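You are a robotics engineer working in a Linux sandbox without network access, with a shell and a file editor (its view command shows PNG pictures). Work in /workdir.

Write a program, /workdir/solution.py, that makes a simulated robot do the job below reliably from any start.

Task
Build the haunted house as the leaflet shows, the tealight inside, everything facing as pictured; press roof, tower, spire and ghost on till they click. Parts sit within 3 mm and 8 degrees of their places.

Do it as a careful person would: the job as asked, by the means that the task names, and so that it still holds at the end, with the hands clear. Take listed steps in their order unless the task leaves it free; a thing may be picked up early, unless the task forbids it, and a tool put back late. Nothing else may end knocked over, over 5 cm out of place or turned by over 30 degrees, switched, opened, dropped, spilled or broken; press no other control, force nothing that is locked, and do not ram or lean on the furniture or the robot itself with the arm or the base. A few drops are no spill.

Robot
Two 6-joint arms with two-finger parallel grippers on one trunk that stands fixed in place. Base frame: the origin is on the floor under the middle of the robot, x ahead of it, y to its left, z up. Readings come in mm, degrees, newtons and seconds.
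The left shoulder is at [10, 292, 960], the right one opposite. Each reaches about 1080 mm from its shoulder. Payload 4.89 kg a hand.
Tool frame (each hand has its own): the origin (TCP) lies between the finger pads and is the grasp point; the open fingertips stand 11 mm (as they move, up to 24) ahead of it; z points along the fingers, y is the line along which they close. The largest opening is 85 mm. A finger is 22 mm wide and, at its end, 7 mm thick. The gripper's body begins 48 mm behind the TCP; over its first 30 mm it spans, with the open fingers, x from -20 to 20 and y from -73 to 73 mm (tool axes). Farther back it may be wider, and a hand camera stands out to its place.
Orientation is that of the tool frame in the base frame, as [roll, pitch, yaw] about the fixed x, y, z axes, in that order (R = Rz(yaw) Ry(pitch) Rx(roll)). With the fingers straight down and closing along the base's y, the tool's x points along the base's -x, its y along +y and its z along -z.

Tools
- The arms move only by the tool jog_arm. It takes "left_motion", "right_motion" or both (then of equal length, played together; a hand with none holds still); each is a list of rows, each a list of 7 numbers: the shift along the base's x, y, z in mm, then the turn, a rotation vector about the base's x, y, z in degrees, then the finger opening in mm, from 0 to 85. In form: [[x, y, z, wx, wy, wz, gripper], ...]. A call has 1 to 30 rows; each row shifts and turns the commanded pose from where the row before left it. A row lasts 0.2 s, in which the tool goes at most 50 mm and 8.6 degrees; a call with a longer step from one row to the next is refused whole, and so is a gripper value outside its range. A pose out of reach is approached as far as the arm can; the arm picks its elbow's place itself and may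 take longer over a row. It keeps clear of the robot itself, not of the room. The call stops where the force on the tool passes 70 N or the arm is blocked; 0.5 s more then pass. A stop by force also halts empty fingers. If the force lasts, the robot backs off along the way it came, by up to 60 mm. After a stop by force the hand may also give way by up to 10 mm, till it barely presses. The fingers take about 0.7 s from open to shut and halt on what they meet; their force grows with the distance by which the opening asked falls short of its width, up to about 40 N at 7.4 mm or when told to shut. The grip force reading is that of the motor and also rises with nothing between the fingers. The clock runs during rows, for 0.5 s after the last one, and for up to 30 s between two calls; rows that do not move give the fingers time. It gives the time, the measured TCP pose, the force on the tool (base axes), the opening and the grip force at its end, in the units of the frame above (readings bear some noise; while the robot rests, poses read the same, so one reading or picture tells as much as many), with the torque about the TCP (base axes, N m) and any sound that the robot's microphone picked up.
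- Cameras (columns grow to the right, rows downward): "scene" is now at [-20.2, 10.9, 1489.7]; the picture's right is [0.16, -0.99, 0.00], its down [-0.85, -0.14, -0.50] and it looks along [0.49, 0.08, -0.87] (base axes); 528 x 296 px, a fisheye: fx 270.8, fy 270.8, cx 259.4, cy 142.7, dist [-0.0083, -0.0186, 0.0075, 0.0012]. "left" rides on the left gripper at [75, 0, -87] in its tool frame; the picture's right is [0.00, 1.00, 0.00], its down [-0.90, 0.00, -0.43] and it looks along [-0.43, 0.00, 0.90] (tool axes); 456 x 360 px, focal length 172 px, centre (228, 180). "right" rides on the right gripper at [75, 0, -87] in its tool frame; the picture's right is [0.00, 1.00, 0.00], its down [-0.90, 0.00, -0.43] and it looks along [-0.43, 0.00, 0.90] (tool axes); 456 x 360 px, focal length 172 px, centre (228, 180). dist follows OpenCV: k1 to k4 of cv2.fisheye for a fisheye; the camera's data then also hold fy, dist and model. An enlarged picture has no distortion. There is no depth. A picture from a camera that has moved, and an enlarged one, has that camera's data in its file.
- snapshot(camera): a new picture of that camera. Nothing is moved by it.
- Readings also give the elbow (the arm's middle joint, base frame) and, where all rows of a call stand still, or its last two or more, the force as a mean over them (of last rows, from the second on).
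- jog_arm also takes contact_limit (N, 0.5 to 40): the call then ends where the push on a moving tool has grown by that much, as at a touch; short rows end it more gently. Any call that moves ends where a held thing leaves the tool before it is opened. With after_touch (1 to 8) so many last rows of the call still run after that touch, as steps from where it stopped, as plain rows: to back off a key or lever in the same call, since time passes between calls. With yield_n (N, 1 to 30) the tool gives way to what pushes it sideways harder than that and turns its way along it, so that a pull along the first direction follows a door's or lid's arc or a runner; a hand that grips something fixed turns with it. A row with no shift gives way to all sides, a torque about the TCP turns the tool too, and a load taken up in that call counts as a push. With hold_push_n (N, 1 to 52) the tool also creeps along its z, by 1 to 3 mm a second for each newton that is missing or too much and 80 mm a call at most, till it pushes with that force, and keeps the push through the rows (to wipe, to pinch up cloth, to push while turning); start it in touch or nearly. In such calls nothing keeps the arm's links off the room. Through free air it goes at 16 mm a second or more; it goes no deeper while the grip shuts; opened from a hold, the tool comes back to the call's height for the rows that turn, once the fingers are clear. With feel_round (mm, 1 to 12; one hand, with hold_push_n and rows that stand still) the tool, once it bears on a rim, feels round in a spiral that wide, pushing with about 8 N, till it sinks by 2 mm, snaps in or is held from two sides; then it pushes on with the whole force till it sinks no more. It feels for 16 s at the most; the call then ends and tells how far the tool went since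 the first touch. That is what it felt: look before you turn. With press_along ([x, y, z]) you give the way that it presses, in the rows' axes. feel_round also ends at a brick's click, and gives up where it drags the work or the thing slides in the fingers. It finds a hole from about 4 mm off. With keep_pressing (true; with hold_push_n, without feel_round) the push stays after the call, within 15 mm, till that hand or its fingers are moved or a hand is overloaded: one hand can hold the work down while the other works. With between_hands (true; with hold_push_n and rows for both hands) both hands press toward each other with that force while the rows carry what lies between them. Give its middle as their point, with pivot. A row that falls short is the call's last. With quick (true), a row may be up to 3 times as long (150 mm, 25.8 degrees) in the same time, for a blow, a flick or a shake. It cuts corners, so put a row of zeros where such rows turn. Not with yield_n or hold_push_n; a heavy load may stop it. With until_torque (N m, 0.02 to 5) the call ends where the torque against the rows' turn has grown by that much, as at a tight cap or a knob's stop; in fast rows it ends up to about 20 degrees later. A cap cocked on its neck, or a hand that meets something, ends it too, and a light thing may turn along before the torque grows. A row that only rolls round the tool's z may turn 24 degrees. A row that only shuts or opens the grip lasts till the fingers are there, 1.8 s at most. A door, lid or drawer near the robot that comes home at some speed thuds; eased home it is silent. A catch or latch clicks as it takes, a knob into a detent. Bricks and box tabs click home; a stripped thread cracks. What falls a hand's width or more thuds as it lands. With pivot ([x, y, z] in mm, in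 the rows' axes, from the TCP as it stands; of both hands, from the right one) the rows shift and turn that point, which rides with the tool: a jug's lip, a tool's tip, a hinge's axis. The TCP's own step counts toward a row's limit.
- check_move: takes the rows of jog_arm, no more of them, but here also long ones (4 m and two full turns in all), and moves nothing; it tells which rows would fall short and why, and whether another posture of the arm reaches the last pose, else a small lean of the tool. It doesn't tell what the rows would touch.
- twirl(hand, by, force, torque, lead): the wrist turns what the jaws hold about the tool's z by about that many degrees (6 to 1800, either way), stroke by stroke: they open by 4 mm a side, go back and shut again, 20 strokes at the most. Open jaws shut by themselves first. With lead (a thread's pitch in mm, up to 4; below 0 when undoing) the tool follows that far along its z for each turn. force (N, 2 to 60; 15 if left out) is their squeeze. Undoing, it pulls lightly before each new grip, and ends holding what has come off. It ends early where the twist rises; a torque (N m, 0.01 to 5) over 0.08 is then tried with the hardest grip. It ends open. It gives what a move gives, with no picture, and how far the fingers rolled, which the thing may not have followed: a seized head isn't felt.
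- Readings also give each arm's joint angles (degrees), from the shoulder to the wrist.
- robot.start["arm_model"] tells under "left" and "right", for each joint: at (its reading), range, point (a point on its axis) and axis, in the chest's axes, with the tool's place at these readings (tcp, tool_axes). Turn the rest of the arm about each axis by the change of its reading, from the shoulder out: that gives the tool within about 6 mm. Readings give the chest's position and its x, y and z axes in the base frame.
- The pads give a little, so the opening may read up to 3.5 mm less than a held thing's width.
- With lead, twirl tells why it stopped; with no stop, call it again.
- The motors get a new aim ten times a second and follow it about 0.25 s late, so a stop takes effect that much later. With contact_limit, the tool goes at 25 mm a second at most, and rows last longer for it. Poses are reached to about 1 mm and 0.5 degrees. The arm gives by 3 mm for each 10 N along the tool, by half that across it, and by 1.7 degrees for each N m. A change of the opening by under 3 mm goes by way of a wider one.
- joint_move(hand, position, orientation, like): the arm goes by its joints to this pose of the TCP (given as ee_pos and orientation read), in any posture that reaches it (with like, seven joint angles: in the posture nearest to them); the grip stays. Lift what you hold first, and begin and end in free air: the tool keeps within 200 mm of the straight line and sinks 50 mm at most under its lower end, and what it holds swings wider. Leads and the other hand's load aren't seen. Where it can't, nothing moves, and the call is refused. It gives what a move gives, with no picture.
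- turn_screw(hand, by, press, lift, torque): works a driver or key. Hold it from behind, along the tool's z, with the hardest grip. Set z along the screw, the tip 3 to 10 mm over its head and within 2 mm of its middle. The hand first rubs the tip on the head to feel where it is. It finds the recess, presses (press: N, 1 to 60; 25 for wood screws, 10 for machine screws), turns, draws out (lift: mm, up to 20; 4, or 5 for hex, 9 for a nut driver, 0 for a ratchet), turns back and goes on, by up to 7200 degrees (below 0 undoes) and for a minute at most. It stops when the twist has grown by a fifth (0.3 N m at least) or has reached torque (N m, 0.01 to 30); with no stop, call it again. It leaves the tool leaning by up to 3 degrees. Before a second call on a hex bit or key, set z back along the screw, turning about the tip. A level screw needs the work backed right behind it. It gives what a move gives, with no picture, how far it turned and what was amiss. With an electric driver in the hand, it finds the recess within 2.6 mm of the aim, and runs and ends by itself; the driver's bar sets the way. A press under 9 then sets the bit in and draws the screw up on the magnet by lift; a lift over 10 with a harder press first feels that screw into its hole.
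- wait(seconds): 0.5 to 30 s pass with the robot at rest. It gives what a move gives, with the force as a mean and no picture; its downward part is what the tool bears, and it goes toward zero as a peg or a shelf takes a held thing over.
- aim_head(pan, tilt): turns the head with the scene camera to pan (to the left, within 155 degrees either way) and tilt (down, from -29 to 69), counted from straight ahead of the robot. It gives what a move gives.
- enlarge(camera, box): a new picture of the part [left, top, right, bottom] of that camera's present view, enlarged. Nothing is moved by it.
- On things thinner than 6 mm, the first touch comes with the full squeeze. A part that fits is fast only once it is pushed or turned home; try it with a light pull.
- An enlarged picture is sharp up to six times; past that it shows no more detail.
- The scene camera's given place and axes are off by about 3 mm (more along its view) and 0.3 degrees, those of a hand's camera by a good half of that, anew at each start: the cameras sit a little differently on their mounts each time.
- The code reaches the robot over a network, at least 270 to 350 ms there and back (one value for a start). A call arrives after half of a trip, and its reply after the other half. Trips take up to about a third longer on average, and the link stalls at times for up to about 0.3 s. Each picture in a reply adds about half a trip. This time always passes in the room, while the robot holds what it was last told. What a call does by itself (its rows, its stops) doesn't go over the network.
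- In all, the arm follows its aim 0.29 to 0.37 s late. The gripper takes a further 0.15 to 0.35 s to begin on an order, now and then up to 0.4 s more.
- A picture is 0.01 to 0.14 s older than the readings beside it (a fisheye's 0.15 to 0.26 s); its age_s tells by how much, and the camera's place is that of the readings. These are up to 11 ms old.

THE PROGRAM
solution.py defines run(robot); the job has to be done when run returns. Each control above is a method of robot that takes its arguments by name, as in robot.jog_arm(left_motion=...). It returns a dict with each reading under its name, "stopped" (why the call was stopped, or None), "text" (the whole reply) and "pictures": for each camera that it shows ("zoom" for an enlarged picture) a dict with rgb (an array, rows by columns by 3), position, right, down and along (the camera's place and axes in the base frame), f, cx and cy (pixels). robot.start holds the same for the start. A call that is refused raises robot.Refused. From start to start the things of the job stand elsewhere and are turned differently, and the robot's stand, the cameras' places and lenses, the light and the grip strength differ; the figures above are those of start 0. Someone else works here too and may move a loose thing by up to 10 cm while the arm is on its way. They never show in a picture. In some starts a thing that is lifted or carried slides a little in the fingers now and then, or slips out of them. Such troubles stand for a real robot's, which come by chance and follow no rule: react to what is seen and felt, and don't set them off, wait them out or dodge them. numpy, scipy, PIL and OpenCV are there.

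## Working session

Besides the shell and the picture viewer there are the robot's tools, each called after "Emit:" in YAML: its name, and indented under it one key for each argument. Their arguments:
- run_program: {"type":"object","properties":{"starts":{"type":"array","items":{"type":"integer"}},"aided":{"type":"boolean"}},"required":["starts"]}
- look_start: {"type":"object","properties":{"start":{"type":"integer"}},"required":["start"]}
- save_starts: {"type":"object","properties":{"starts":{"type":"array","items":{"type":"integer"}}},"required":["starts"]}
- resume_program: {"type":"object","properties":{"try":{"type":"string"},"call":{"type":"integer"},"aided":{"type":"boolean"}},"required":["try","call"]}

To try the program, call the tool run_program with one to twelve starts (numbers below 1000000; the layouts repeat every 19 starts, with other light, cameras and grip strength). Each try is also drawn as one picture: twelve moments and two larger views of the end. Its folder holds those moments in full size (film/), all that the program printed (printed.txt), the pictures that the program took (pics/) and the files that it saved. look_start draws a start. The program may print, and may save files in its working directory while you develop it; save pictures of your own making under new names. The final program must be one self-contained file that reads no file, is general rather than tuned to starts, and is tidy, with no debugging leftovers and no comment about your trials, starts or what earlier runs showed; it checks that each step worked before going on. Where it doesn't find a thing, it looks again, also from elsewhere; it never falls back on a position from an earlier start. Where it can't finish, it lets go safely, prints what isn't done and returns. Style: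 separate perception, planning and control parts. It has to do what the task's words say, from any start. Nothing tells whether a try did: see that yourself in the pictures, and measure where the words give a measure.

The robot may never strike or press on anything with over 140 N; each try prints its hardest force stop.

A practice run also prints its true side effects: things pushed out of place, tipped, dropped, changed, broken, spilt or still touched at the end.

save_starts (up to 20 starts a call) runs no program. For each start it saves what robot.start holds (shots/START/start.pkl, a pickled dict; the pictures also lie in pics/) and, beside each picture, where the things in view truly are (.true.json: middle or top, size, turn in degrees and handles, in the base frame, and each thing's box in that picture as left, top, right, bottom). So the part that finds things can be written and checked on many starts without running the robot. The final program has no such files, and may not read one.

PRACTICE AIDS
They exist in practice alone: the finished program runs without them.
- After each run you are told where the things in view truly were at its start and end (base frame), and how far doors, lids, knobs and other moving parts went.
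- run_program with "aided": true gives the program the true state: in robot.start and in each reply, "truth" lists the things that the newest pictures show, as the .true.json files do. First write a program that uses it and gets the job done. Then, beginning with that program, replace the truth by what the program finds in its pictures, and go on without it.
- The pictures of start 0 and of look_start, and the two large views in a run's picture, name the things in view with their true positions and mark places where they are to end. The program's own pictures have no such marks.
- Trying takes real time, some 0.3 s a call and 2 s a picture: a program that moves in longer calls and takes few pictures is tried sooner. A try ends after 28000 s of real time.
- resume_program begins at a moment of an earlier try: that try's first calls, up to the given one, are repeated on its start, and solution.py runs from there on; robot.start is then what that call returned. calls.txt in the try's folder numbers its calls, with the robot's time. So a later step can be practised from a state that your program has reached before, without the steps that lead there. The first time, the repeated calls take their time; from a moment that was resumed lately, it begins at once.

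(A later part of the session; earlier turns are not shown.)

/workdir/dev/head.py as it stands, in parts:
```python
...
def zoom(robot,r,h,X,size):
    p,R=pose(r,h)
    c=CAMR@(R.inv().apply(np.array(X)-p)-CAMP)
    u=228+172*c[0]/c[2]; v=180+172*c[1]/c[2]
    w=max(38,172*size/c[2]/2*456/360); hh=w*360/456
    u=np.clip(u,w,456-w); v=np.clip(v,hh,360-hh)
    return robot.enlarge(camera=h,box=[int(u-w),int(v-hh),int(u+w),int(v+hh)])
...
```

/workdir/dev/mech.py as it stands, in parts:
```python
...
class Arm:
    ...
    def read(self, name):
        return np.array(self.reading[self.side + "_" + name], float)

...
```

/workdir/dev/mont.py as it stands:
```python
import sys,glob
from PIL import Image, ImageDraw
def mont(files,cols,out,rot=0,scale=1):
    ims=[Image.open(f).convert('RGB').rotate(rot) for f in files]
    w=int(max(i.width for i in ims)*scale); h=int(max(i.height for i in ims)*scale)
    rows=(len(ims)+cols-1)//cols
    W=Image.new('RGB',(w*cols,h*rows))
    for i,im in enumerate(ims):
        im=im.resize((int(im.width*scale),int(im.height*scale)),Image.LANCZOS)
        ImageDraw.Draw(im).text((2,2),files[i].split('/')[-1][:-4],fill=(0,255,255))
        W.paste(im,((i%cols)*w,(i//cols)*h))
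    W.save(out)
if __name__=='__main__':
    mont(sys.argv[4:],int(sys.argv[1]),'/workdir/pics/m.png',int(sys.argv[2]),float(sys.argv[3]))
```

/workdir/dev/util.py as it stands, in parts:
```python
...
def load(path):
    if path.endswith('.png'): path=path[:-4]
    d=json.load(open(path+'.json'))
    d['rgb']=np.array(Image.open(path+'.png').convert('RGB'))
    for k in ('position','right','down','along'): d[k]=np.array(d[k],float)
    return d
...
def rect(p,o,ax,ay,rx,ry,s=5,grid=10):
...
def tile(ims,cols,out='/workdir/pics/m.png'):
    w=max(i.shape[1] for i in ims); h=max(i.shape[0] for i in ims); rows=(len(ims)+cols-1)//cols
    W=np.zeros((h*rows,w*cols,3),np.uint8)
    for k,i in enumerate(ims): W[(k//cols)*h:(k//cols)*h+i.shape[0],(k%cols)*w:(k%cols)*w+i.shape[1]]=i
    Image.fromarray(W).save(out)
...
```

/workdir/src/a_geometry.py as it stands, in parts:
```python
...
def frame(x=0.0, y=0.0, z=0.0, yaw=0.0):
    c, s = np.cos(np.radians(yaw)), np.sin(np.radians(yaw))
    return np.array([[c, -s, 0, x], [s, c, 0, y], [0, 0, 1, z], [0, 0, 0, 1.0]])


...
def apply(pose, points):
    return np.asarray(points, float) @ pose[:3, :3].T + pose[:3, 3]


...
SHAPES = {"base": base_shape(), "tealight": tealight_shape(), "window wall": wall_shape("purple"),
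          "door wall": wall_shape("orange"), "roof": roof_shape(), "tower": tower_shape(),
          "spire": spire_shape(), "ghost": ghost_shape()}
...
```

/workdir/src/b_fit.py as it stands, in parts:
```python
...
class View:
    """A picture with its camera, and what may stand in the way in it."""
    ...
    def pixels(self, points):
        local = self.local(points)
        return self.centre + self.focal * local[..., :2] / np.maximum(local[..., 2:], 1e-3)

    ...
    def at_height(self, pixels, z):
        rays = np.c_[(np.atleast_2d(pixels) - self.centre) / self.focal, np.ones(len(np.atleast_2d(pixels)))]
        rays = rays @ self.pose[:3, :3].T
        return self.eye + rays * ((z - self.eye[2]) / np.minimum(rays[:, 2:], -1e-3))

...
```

View /workdir/runs/010_start0/film.png

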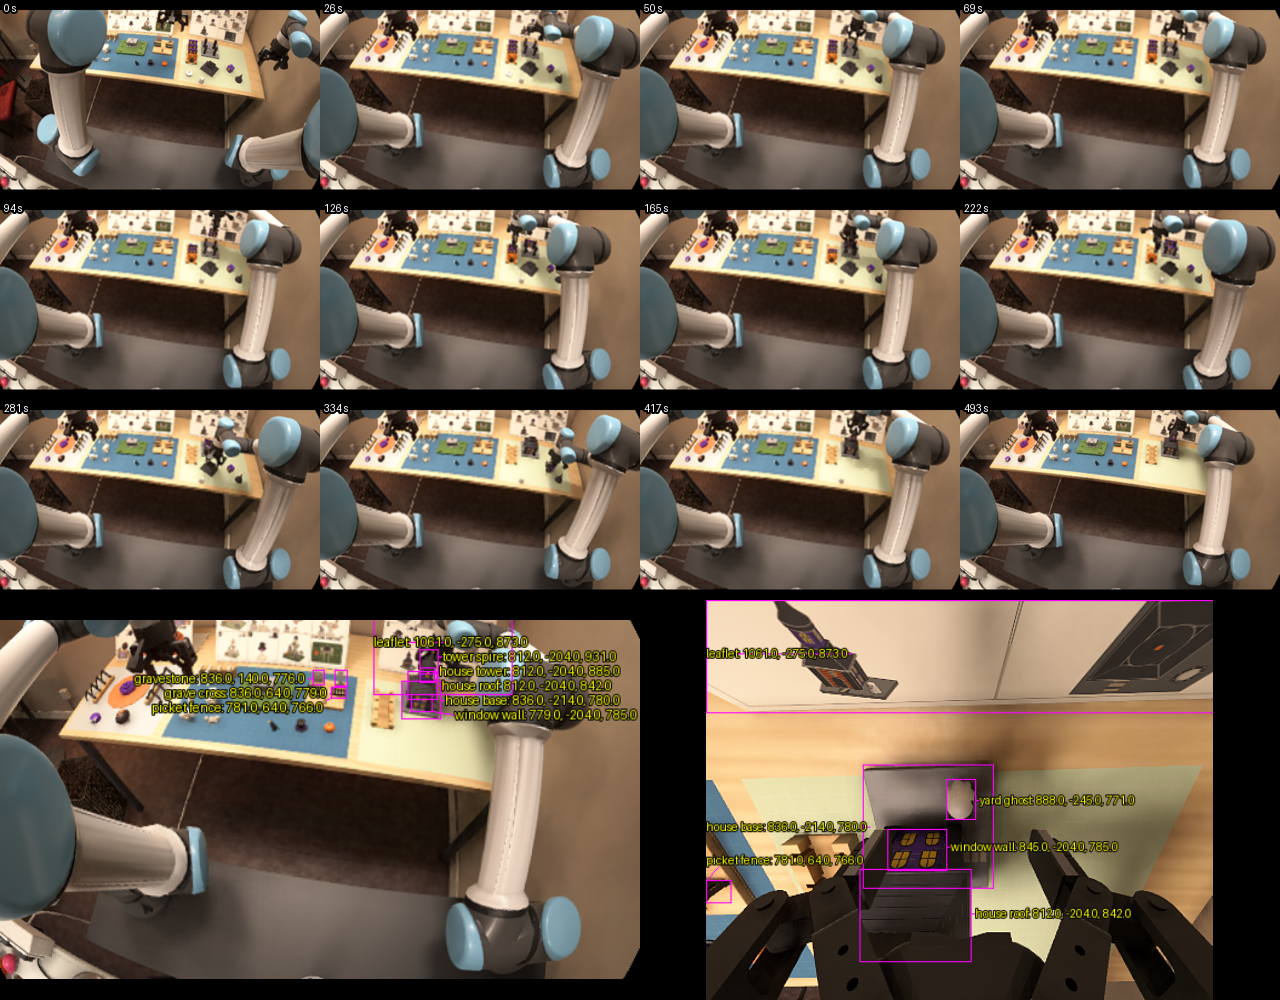

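```bash
cd /workdir && cat > dev/lab.py <<'E'
import sys,json,glob,pickle,re,numpy as np,cv2
sys.path.insert(0,'/workdir/dev')
from util import load,tile
def source(*parts):
    g={'__name__':'sol'}
    exec(compile(''.join(open(f'/workdir/src/{p}').read() for p in parts),'sol','exec'),g)
    return g
NAMES={'house base':'base','battery tealight':'tealight','house roof':'roof','house tower':'tower','tower spire':'spire','yard ghost':'ghost','door wall':'door wall','window wall':'window wall'}
def truth(s):
    out={}
    for f in glob.glob(f'/workdir/shots/{s%19}/pics/*.true.json'):
        for t in json.load(open(f))['things']: out[(t['name'],tuple(t['centre']))]=t
    return list(out.values())
E
cat > dev/col.py <<'E'
from lab import *
globals().update(source('a_geometry.py','b_fit.py'))
import collections
def sil(v,shape,pose,col=None):
    m=np.zeros(v.rgb.shape[:2],np.uint8)
    for p,_,c in shape.solids:
        if col and c!=col: continue
        cv2.fillConvexPoly(m,cv2.convexHull(v.pixels(apply(pose,p)).round().astype(np.int32)),1)
    return m
data=collections.defaultdict(list)
for s in (1,2,3,6,12,15,16,18):
    T=truth(s); w=[t for t in T if t['name']=='door wall'][0]['centre']; mc=np.array([w[0]+29,w[1]-162])
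    for n in ('006','007'):
        v=View(load(f'/workdir/runs/009_start{s}/pics/{n}_zoom.png'))
        L=np.log(v.image+2); F=np.dstack([L[...,0]-L[...,1],L[...,2]-L[...,1],L[...,1]])
        yy,xx=np.mgrid[:360,:456]; P=v.at_height(np.c_[xx.ravel(),yy.ravel()],740).reshape(360,456,3)[...,:2]-mc
        things=[(NAMES[t['name']],frame(*t['centre'][:2],t['foot_top_z'][0],t['yaw'])) for t in T if t['name'] in NAMES]
        anyt=cv2.dilate(np.max([sil(v,SHAPES[k],p) for k,p in things],0),np.ones((9,9)))>0
        R={'mat':(abs(P[...,0])<175)&(P[...,1]>-220)&(P[...,1]<110)&~anyt,'table':(P[...,0]>-205)&(P[...,1]>-315)&(P[...,1]<-240)&~anyt,'tablef':(P[...,0]>-210)&(P[...,0]<-192)&(P[...,1]>-240)&~anyt,
           'blue':(P[...,0]>-175)&(P[...,0]<-120)&(P[...,1]>275)&~anyt,'roomwall':(P[...,1]<-360),'floor':(P[...,0]<-230)&(P[...,1]>-150)}
        for k,p in things:
            m=sil(v,SHAPES[k],p)
            if k=='base':
                R['plate']=(cv2.erode(sil(v,SHAPES[k],p,'grey'),np.ones((7,7)))>0)&~(cv2.dilate(sil(v,SHAPES[k],p,'black')|sil(v,SHAPES[k],p,'white'),np.ones((7,7)))>0)
                R['posts']=cv2.erode(sil(v,SHAPES[k],p,'black'),np.ones((5,5)))>0
            else: R[k]=R.get(k,False)|(cv2.erode(m,np.ones((5,5)))>0)
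        ref=np.median(F[R['mat']],0)
        wgt=cv2.GaussianBlur(R['mat'].astype(np.float32),(0,0),25)+1e-9; loc=cv2.GaussianBlur((F[...,2]*R['mat']).astype(np.float32),(0,0),25)/wgt
        loc=np.where(wgt>1e-4,loc,ref[2])
        G=F-ref; G[...,2]=F[...,2]-loc
        if n=='006': print(s,'mat',ref.round(2))
        for k,m in R.items():
            if m.sum()>20: data[k].append(np.percentile(G[m],[10,50,90],axis=0))
for k,d in data.items():
    d=np.array(d); print(f'{k:12s}',' | '.join(f'{d[:,0,i].min():5.2f} [{d[:,1,i].min():5.2f} {np.median(d[:,1,i]):5.2f} {d[:,1,i].max():5.2f}] {d[:,2,i].max():5.2f}' for i in range(3)))
for s in range(0,19,3):
    d=pickle.load(open(f'/workdir/shots/{s}/start.pkl','rb')); print(s,d['left_ee_pos'],d['right_ee_pos'],d['right_orientation'],d['chest position'])
E
cd dev && python3 col.py
```

```text
1 mat [ 0.06 -0.29  5.09]
2 mat [ 0.05 -0.26  5.04]
3 mat [ 0.05 -0.28  5.03]
6 mat [ 0.04 -0.27  5.18]
12 mat [ 0.06 -0.28  5.05]
15 mat [ 0.08 -0.25  5.22]
16 mat [ 0.04 -0.27  5.16]
18 mat [ 0.07 -0.29  4.87]
mat          -0.01 [ 0.00  0.00  0.00]  0.03 | -0.05 [ 0.00  0.00  0.00]  0.04 | -0.06 [ 0.01  0.01  0.01]  0.04
table         0.23 [ 0.26  0.27  0.27]  0.29 | -0.22 [-0.19 -0.18 -0.17] -0.14 | -0.47 [-0.28 -0.21 -0.16]  0.00
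tablef        0.13 [ 0.17  0.19  0.19]  0.24 | -0.14 [-0.10 -0.09 -0.07] -0.04 | -0.24 [-0.08 -0.06 -0.02]  0.14
roomwall      0.21 [ 0.22  0.23  0.23]  0.25 | -0.08 [-0.06 -0.05 -0.04] -0.03 | -0.83 [-0.63 -0.58 -0.50] -0.42
floor         0.05 [ 0.17  0.21  0.24]  0.31 | -0.12 [ 0.08  0.11  0.13]  0.18 | -2.95 [-1.65 -1.28 -1.21] -0.81
plate         0.05 [ 0.06  0.07  0.08]  0.10 |  0.15 [ 0.17  0.18  0.20]  0.21 | -0.71 [-0.54 -0.34 -0.32] -0.18
posts         0.05 [ 0.07  0.08  0.10]  0.14 |  0.02 [ 0.10  0.17  0.19]  0.20 | -1.72 [-1.46 -0.77 -0.73] -0.46
window wall   0.22 [ 0.33  0.37  0.40]  0.49 | -0.39 [-0.04  0.11  0.37]  0.86 | -1.57 [-1.26 -1.12 -0.92] -0.29
tealight     -0.07 [-0.04  0.05  0.10]  0.14 |  0.01 [ 0.05  0.17  0.19]  0.20 | -0.70 [-0.60  0.16  0.27]  0.31
roof          0.01 [ 0.05  0.13  0.15]  0.22 | -0.01 [ 0.01  0.16  0.21]  0.24 | -1.64 [-1.34 -1.23 -0.82] -0.40
tower         0.12 [ 0.23  0.42  0.56]  0.62 | -0.29 [ 0.64  0.94  1.09]  1.14 | -1.59 [-1.42 -0.96 -0.49] -0.47
spire         0.05 [ 0.07  0.10  0.15]  0.24 | -0.07 [ 0.10  0.13  0.16]  0.20 | -1.70 [-1.56 -1.37 -1.21] -0.81
ghost        -0.02 [ 0.04  0.07  0.14]  0.16 |  0.03 [ 0.10  0.14  0.16]  0.21 | -0.55 [-0.36 -0.07  0.14]  0.32
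blue         -0.39 [-0.38 -0.37 -0.37] -0.35 |  0.40 [ 0.41  0.42  0.42]  0.43 | -0.54 [-0.53 -0.44 -0.41] -0.38
door wall     0.30 [ 0.38  0.46  0.48]  0.55 | -0.39 [-0.30 -0.27 -0.24] -0.12 | -1.04 [-0.51 -0.33 -0.19] -0.08
0 [645.0, 46.1, 1012.3] [480.1, -411.2, 1037.3] [-180.0, 0.0, -180.0] [0.0, -0.1, 959.9]
3 [560.2, -19.3, 1080.3] [355.1, -434.0, 1013.5] [-180.0, 0.0, -180.0] [0.1, 0.0, 960.0]
6 [436.6, 500.8, 1018.7] [400.7, -392.1, 1075.2] [-180.0, 0.0, 180.0] [0.0, 0.0, 960.0]
9 [558.2, -49.1, 1038.9] [437.1, -443.3, 1036.6] [180.0, 0.0, -180.0] [-0.0, -0.1, 959.9]
12 [559.9, 23.9, 1035.2] [540.3, -426.2, 1062.4] [-180.0, 0.0, 180.0] [-0.1, 0.1, 959.8]
15 [631.1, 63.8, 989.9] [416.7, -374.9, 1080.7] [180.0, 0.1, 180.0] [-0.1, 0.1, 960.0]
18 [559.8, 22.7, 1041.4] [421.1, -370.0, 1067.6] [180.0, 0.1, -180.0] [0.0, 0.0, 960.0]
```

```bash
cd /workdir/dev && ls ../runs/010_start0/pics/*.png | tail -8 && cat > r1.py <<'E'
from util import *
ims=[]
f=sorted(glob.glob('../runs/010_start0/pics/*zoom.png'))
p=load(f[-2]); ims.append(rect(p,(847.5,-205.5,750),(0,1,0),(0,0,1),(-35,35),(-5,80),6))
p=load('../runs/009_start1/pics/016_zoom.png'); ims.append(rect(p,(690.5,-88,743),(0,1,0),(0,0,1),(-35,35),(-5,80),6))
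ims.append(rect(p,(735.5,-88,743),(0,1,0),(0,0,1),(-35,35),(-5,80),6))
tile(ims,3,'/workdir/pics/m1.png')
ims=[]
p=load('../runs/009_start1/pics/011_zoom.png'); ims.append(rect(p,(560,-200,1000),(1,0,0),(0,0,1),(-130,110),(-40,180),3,20))
p=load('../runs/009_start1/pics/014_zoom.png'); ims.append(rect(p,(560,-150,1000),(1,0,0),(0,0,1),(-130,110),(-40,180),3,20))
print(p['position'])
tile(ims,2)
E
python3 r1.py
```

```text
../runs/010_start0/pics/253_zoom.png
../runs/010_start0/pics/254_zoom.png
../runs/010_start0/pics/268_zoom.png
../runs/010_start0/pics/273_zoom.png
../runs/010_start0/pics/282_zoom.png
../runs/010_start0/pics/286_zoom.png
../runs/010_start0/pics/287_zoom.png
../runs/010_start0/pics/303_zoom.png
[ 519.4  311.9 1100. ]
```

View /workdir/pics/m1.png

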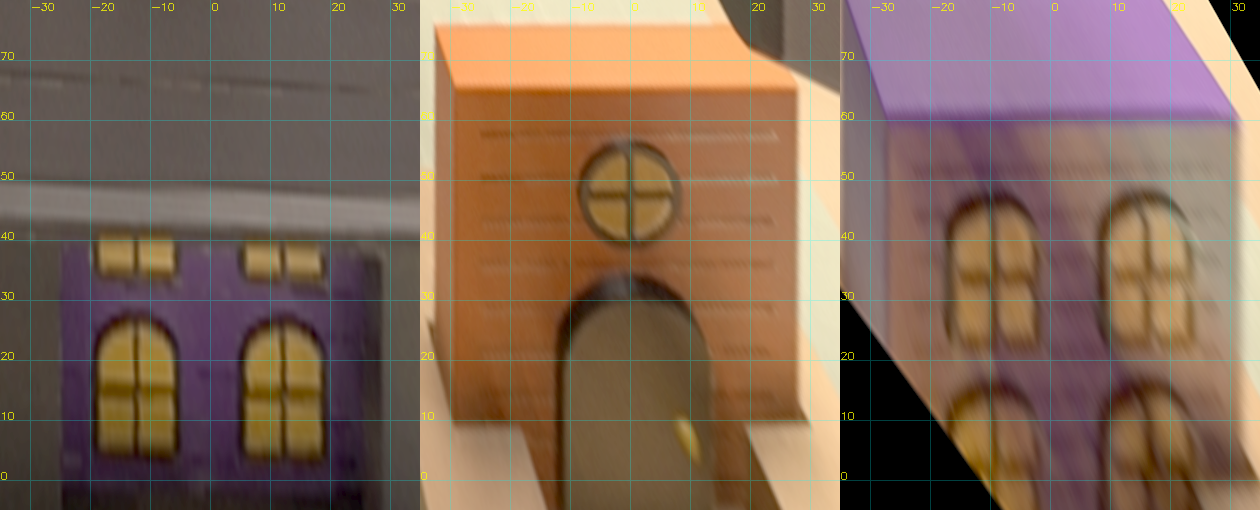

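View /workdir/pics/m.png

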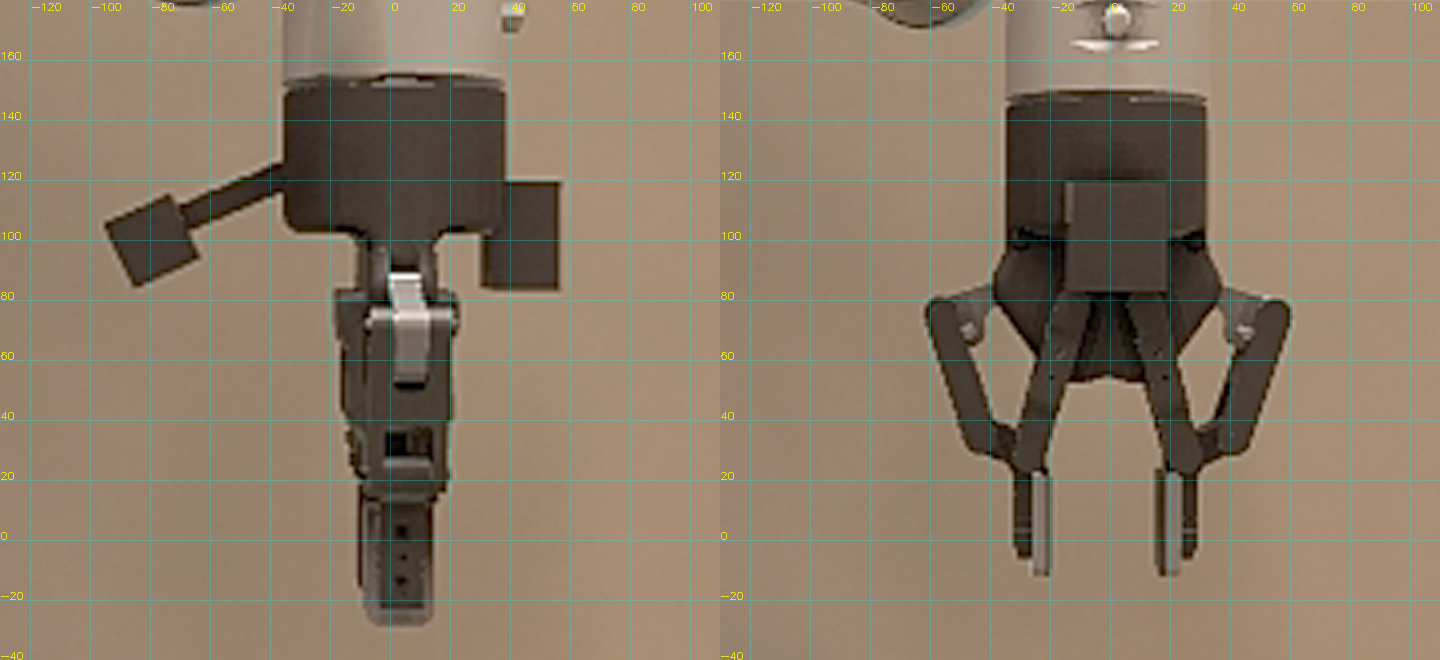

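```bash
cd /workdir && ls runs/010_start0/ov*hand* | xargs -n1 basename | tr '\n' ' '; python3 dev/mont.py 4 180 0.9 $(ls runs/010_start0/ov*hand* | sed -n '2p;3p;4p;10p;12p;14p;16p;18p')
```

```text
ov04_hand_tealight.png ov05_hand_tealight.png ov09_hand_window_wall.png ov10_hand_window_wall.png ov14_hand_window_wall.png ov15_hand_window_wall.png ov19_hand_window_wall.png ov20_hand_window_wall.png ov24_hand_door_wall.png ov25_hand_door_wall.png ov29_hand_roof.png ov30_hand_roof.png ov34_hand_tower.png ov35_hand_tower.png ov39_hand_spire.png ov40_hand_spire.png ov44_hand_ghost.png ov45_hand_ghost.png 
```

View /workdir/pics/m.png

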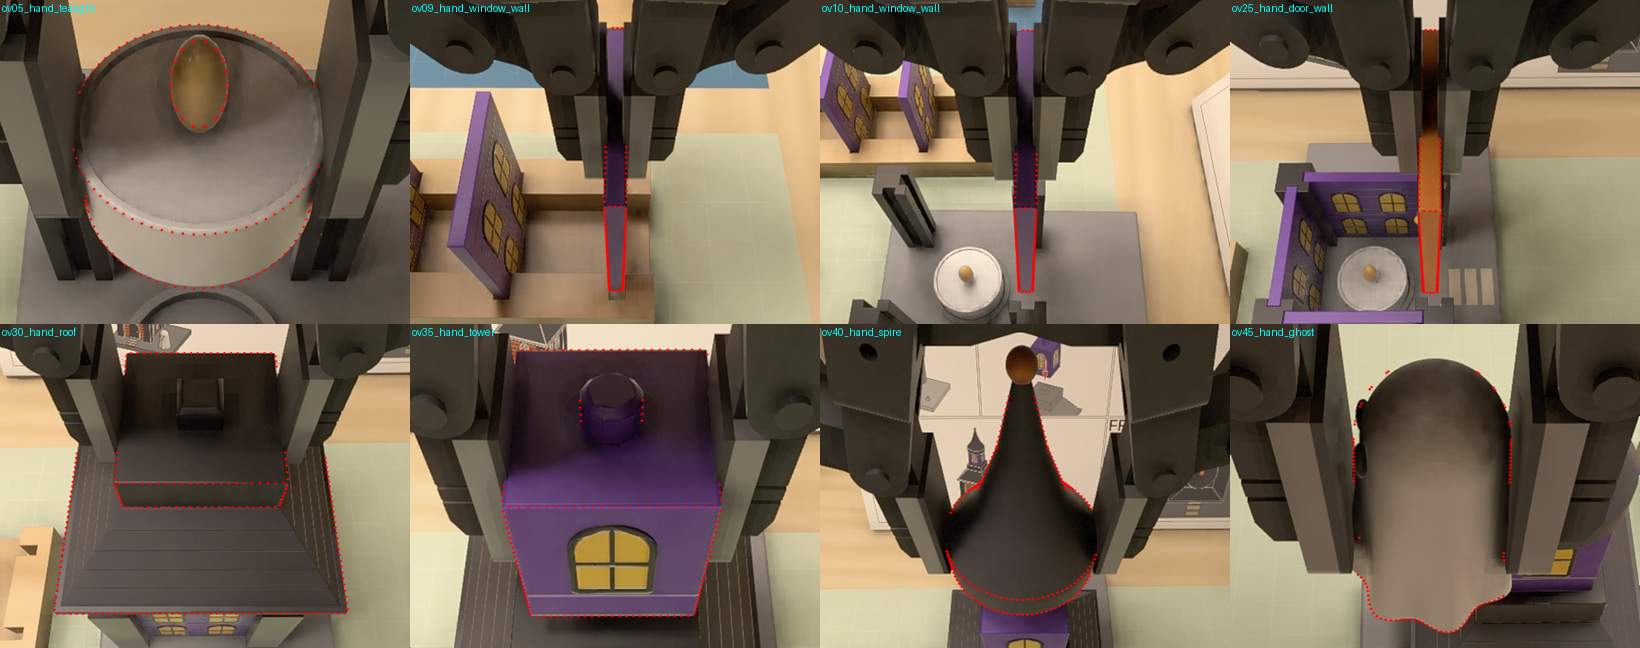

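Emit:
save_starts:
  starts: [19,20,21,22,23,24,25,26,27,28,29,30,31,32,33,34,35,36,37]

```text
shots/19: start.pkl, pics/000_scene.true.json, pics/000_right.true.json, pics/000_left.true.json
shots/20: start.pkl, pics/000_scene.true.json, pics/000_right.true.json, pics/000_left.true.json
shots/21: start.pkl, pics/000_scene.true.json, pics/000_right.true.json, pics/000_left.true.json
shots/22: start.pkl, pics/000_scene.true.json, pics/000_right.true.json, pics/000_left.true.json
shots/23: start.pkl, pics/000_scene.true.json, pics/000_right.true.json, pics/000_left.true.json
shots/24: start.pkl, pics/000_scene.true.json, pics/000_right.true.json, pics/000_left.true.json
shots/25: start.pkl, pics/000_scene.true.json, pics/000_right.true.json, pics/000_left.true.json
shots/26: start.pkl, pics/000_scene.true.json, pics/000_right.true.json, pics/000_left.true.json
shots/27: start.pkl, pics/000_scene.true.json, pics/000_right.true.json, pics/000_left.true.json
shots/28: start.pkl, pics/000_scene.true.json, pics/000_right.true.json, pics/000_left.true.json
shots/29: start.pkl, pics/000_scene.true.json, pics/000_right.true.json, pics/000_left.true.json
shots/30: start.pkl, pics/000_scene.true.json, pics/000_right.true.json, pics/000_left.true.json
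shots/31: start.pkl, pics/000_scene.true.json, pics/000_right.true.json, pics/000_left.true.json
shots/32: start.pkl, pics/000_scene.true.json, pics/000_right.true.json, pics/000_left.true.json
shots/33: start.pkl, pics/000_scene.true.json, pics/000_right.true.json, pics/000_left.true.json
shots/34: start.pkl, pics/000_scene.true.json, pics/000_right.true.json, pics/000_left.true.json
shots/35: start.pkl, pics/000_scene.true.json, pics/000_right.true.json, pics/000_left.true.json
shots/36: start.pkl, pics/000_scene.true.json, pics/000_right.true.json, pics/000_left.true.json
shots/37: start.pkl, pics/000_scene.true.json, pics/000_right.true.json, pics/000_left.true.json
```

```bash
cd /workdir/dev && cat > col2.py <<'E'
from lab import *
globals().update(source('a_geometry.py','b_fit.py'))
for s in range(38):
    T=truth(s); w=[t for t in T if t['name']=='door wall'][0]['centre']; mc=np.array([w[0]+29,w[1]-162])
    v=View(load(f'/workdir/shots/{s}/pics/000_right.png'))
    L=np.log(v.image+2); F=np.dstack([L[...,0]-L[...,1],L[...,2]-L[...,1],L[...,1]])
    yy,xx=np.mgrid[:360,:456]; P=v.at_height(np.c_[xx.ravel(),yy.ravel()],740).reshape(360,456,3)[...,:2]-mc
    m=(abs(P[...,0])<175)&(abs(P[...,1])<220)&(v.image.max(2)<250)&(v.image[...,1]>110)&(F[...,1]<-0.15)
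    t=[t for t in json.load(open(f'/workdir/shots/{s}/pics/000_right.true.json'))['things']+json.load(open(f'/workdir/shots/{s}/pics/000_scene.true.json'))['things'] if t['name']=='leaflet']
    print(s,m.sum(),np.median(F[m],0).round(2),[(np.round(np.array(x['centre'][:2])-mc).tolist(),x['yaw']) for x in t[:1]],end=' | ' if s%2==0 else '\n')
from util import rect
p=load('../runs/009_start2/pics/007_zoom.png'); a=rect(p,(739,-138,759),(1,0,0),(0,1,0),(-50,190),(-60,60),3,20)
f=sorted(glob.glob('../runs/010_start0/pics/*zoom.png'))
tile([a]+[(255*(load(x)['rgb'][::-1,::-1]/255.)**.7).astype(np.uint8) for x in f[-5:-4]],2)
E
python3 col2.py; ls ../runs/00[2-7]*/pics | grep -c zoom
```

```text
0 11238 [ 0.03 -0.26  5.4 ] [] | 1 13256 [ 0.05 -0.26  5.33] []
2 12272 [ 0.03 -0.23  5.25] [] | 3 12687 [ 0.04 -0.25  5.39] []
4 6686 [ 0.01 -0.25  5.44] [] | 5 26785 [ 0.1  -0.29  5.16] []
6 685 [ 0.04 -0.2   5.18] [] | 7 3929 [-0.03 -0.21  5.5 ] []
8 11703 [ 0.02 -0.24  5.42] [] | 9 6836 [ 0.02 -0.2   5.49] []
10 8437 [ 0.02 -0.22  5.3 ] [] | 11 9941 [-0.01 -0.22  5.35] []
12 12754 [ 0.05 -0.24  5.3 ] [] | 13 229 [ 0.03 -0.21  5.28] []
14 9040 [ 0.02 -0.23  5.44] [] | 15 1300 [ 0.07 -0.22  5.28] []
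16 17491 [ 0.03 -0.26  5.36] [] | 17 10329 [ 0.03 -0.21  5.45] []
18 18670 [ 0.07 -0.26  5.14] [] | 19 12390 [ 0.06 -0.27  5.15] []
20 236 [ 0.04 -0.31  5.09] [] | 21 15955 [ 0.03 -0.24  5.22] []
22 15495 [ 0.04 -0.25  5.3 ] [] | 23 5195 [ 0.05 -0.26  5.43] []
24 12748 [ 0.02 -0.21  5.36] [] | 25 8503 [ 0.01 -0.24  5.44] []
26 2884 [ 0.02 -0.18  5.45] [] | 27 15351 [ 0.07 -0.25  5.31] []
28 1031 [ 0.05 -0.23  5.33] [] | 29 8656 [-0.01 -0.19  5.4 ] []
30 9430 [ 0.03 -0.21  5.42] [] | 31 21568 [ 0.07 -0.27  5.27] []
32 2444 [ 0.02 -0.22  5.44] [] | 33 5276 [ 0.04 -0.19  5.41] []
34 12884 [ 0.02 -0.24  5.35] [] | 35 16934 [ 0.1  -0.29  5.23] []
36 2626 [ 0.09 -0.25  5.4 ] [] | 37 15440 [ 0.02 -0.26  5.36] []
130
```

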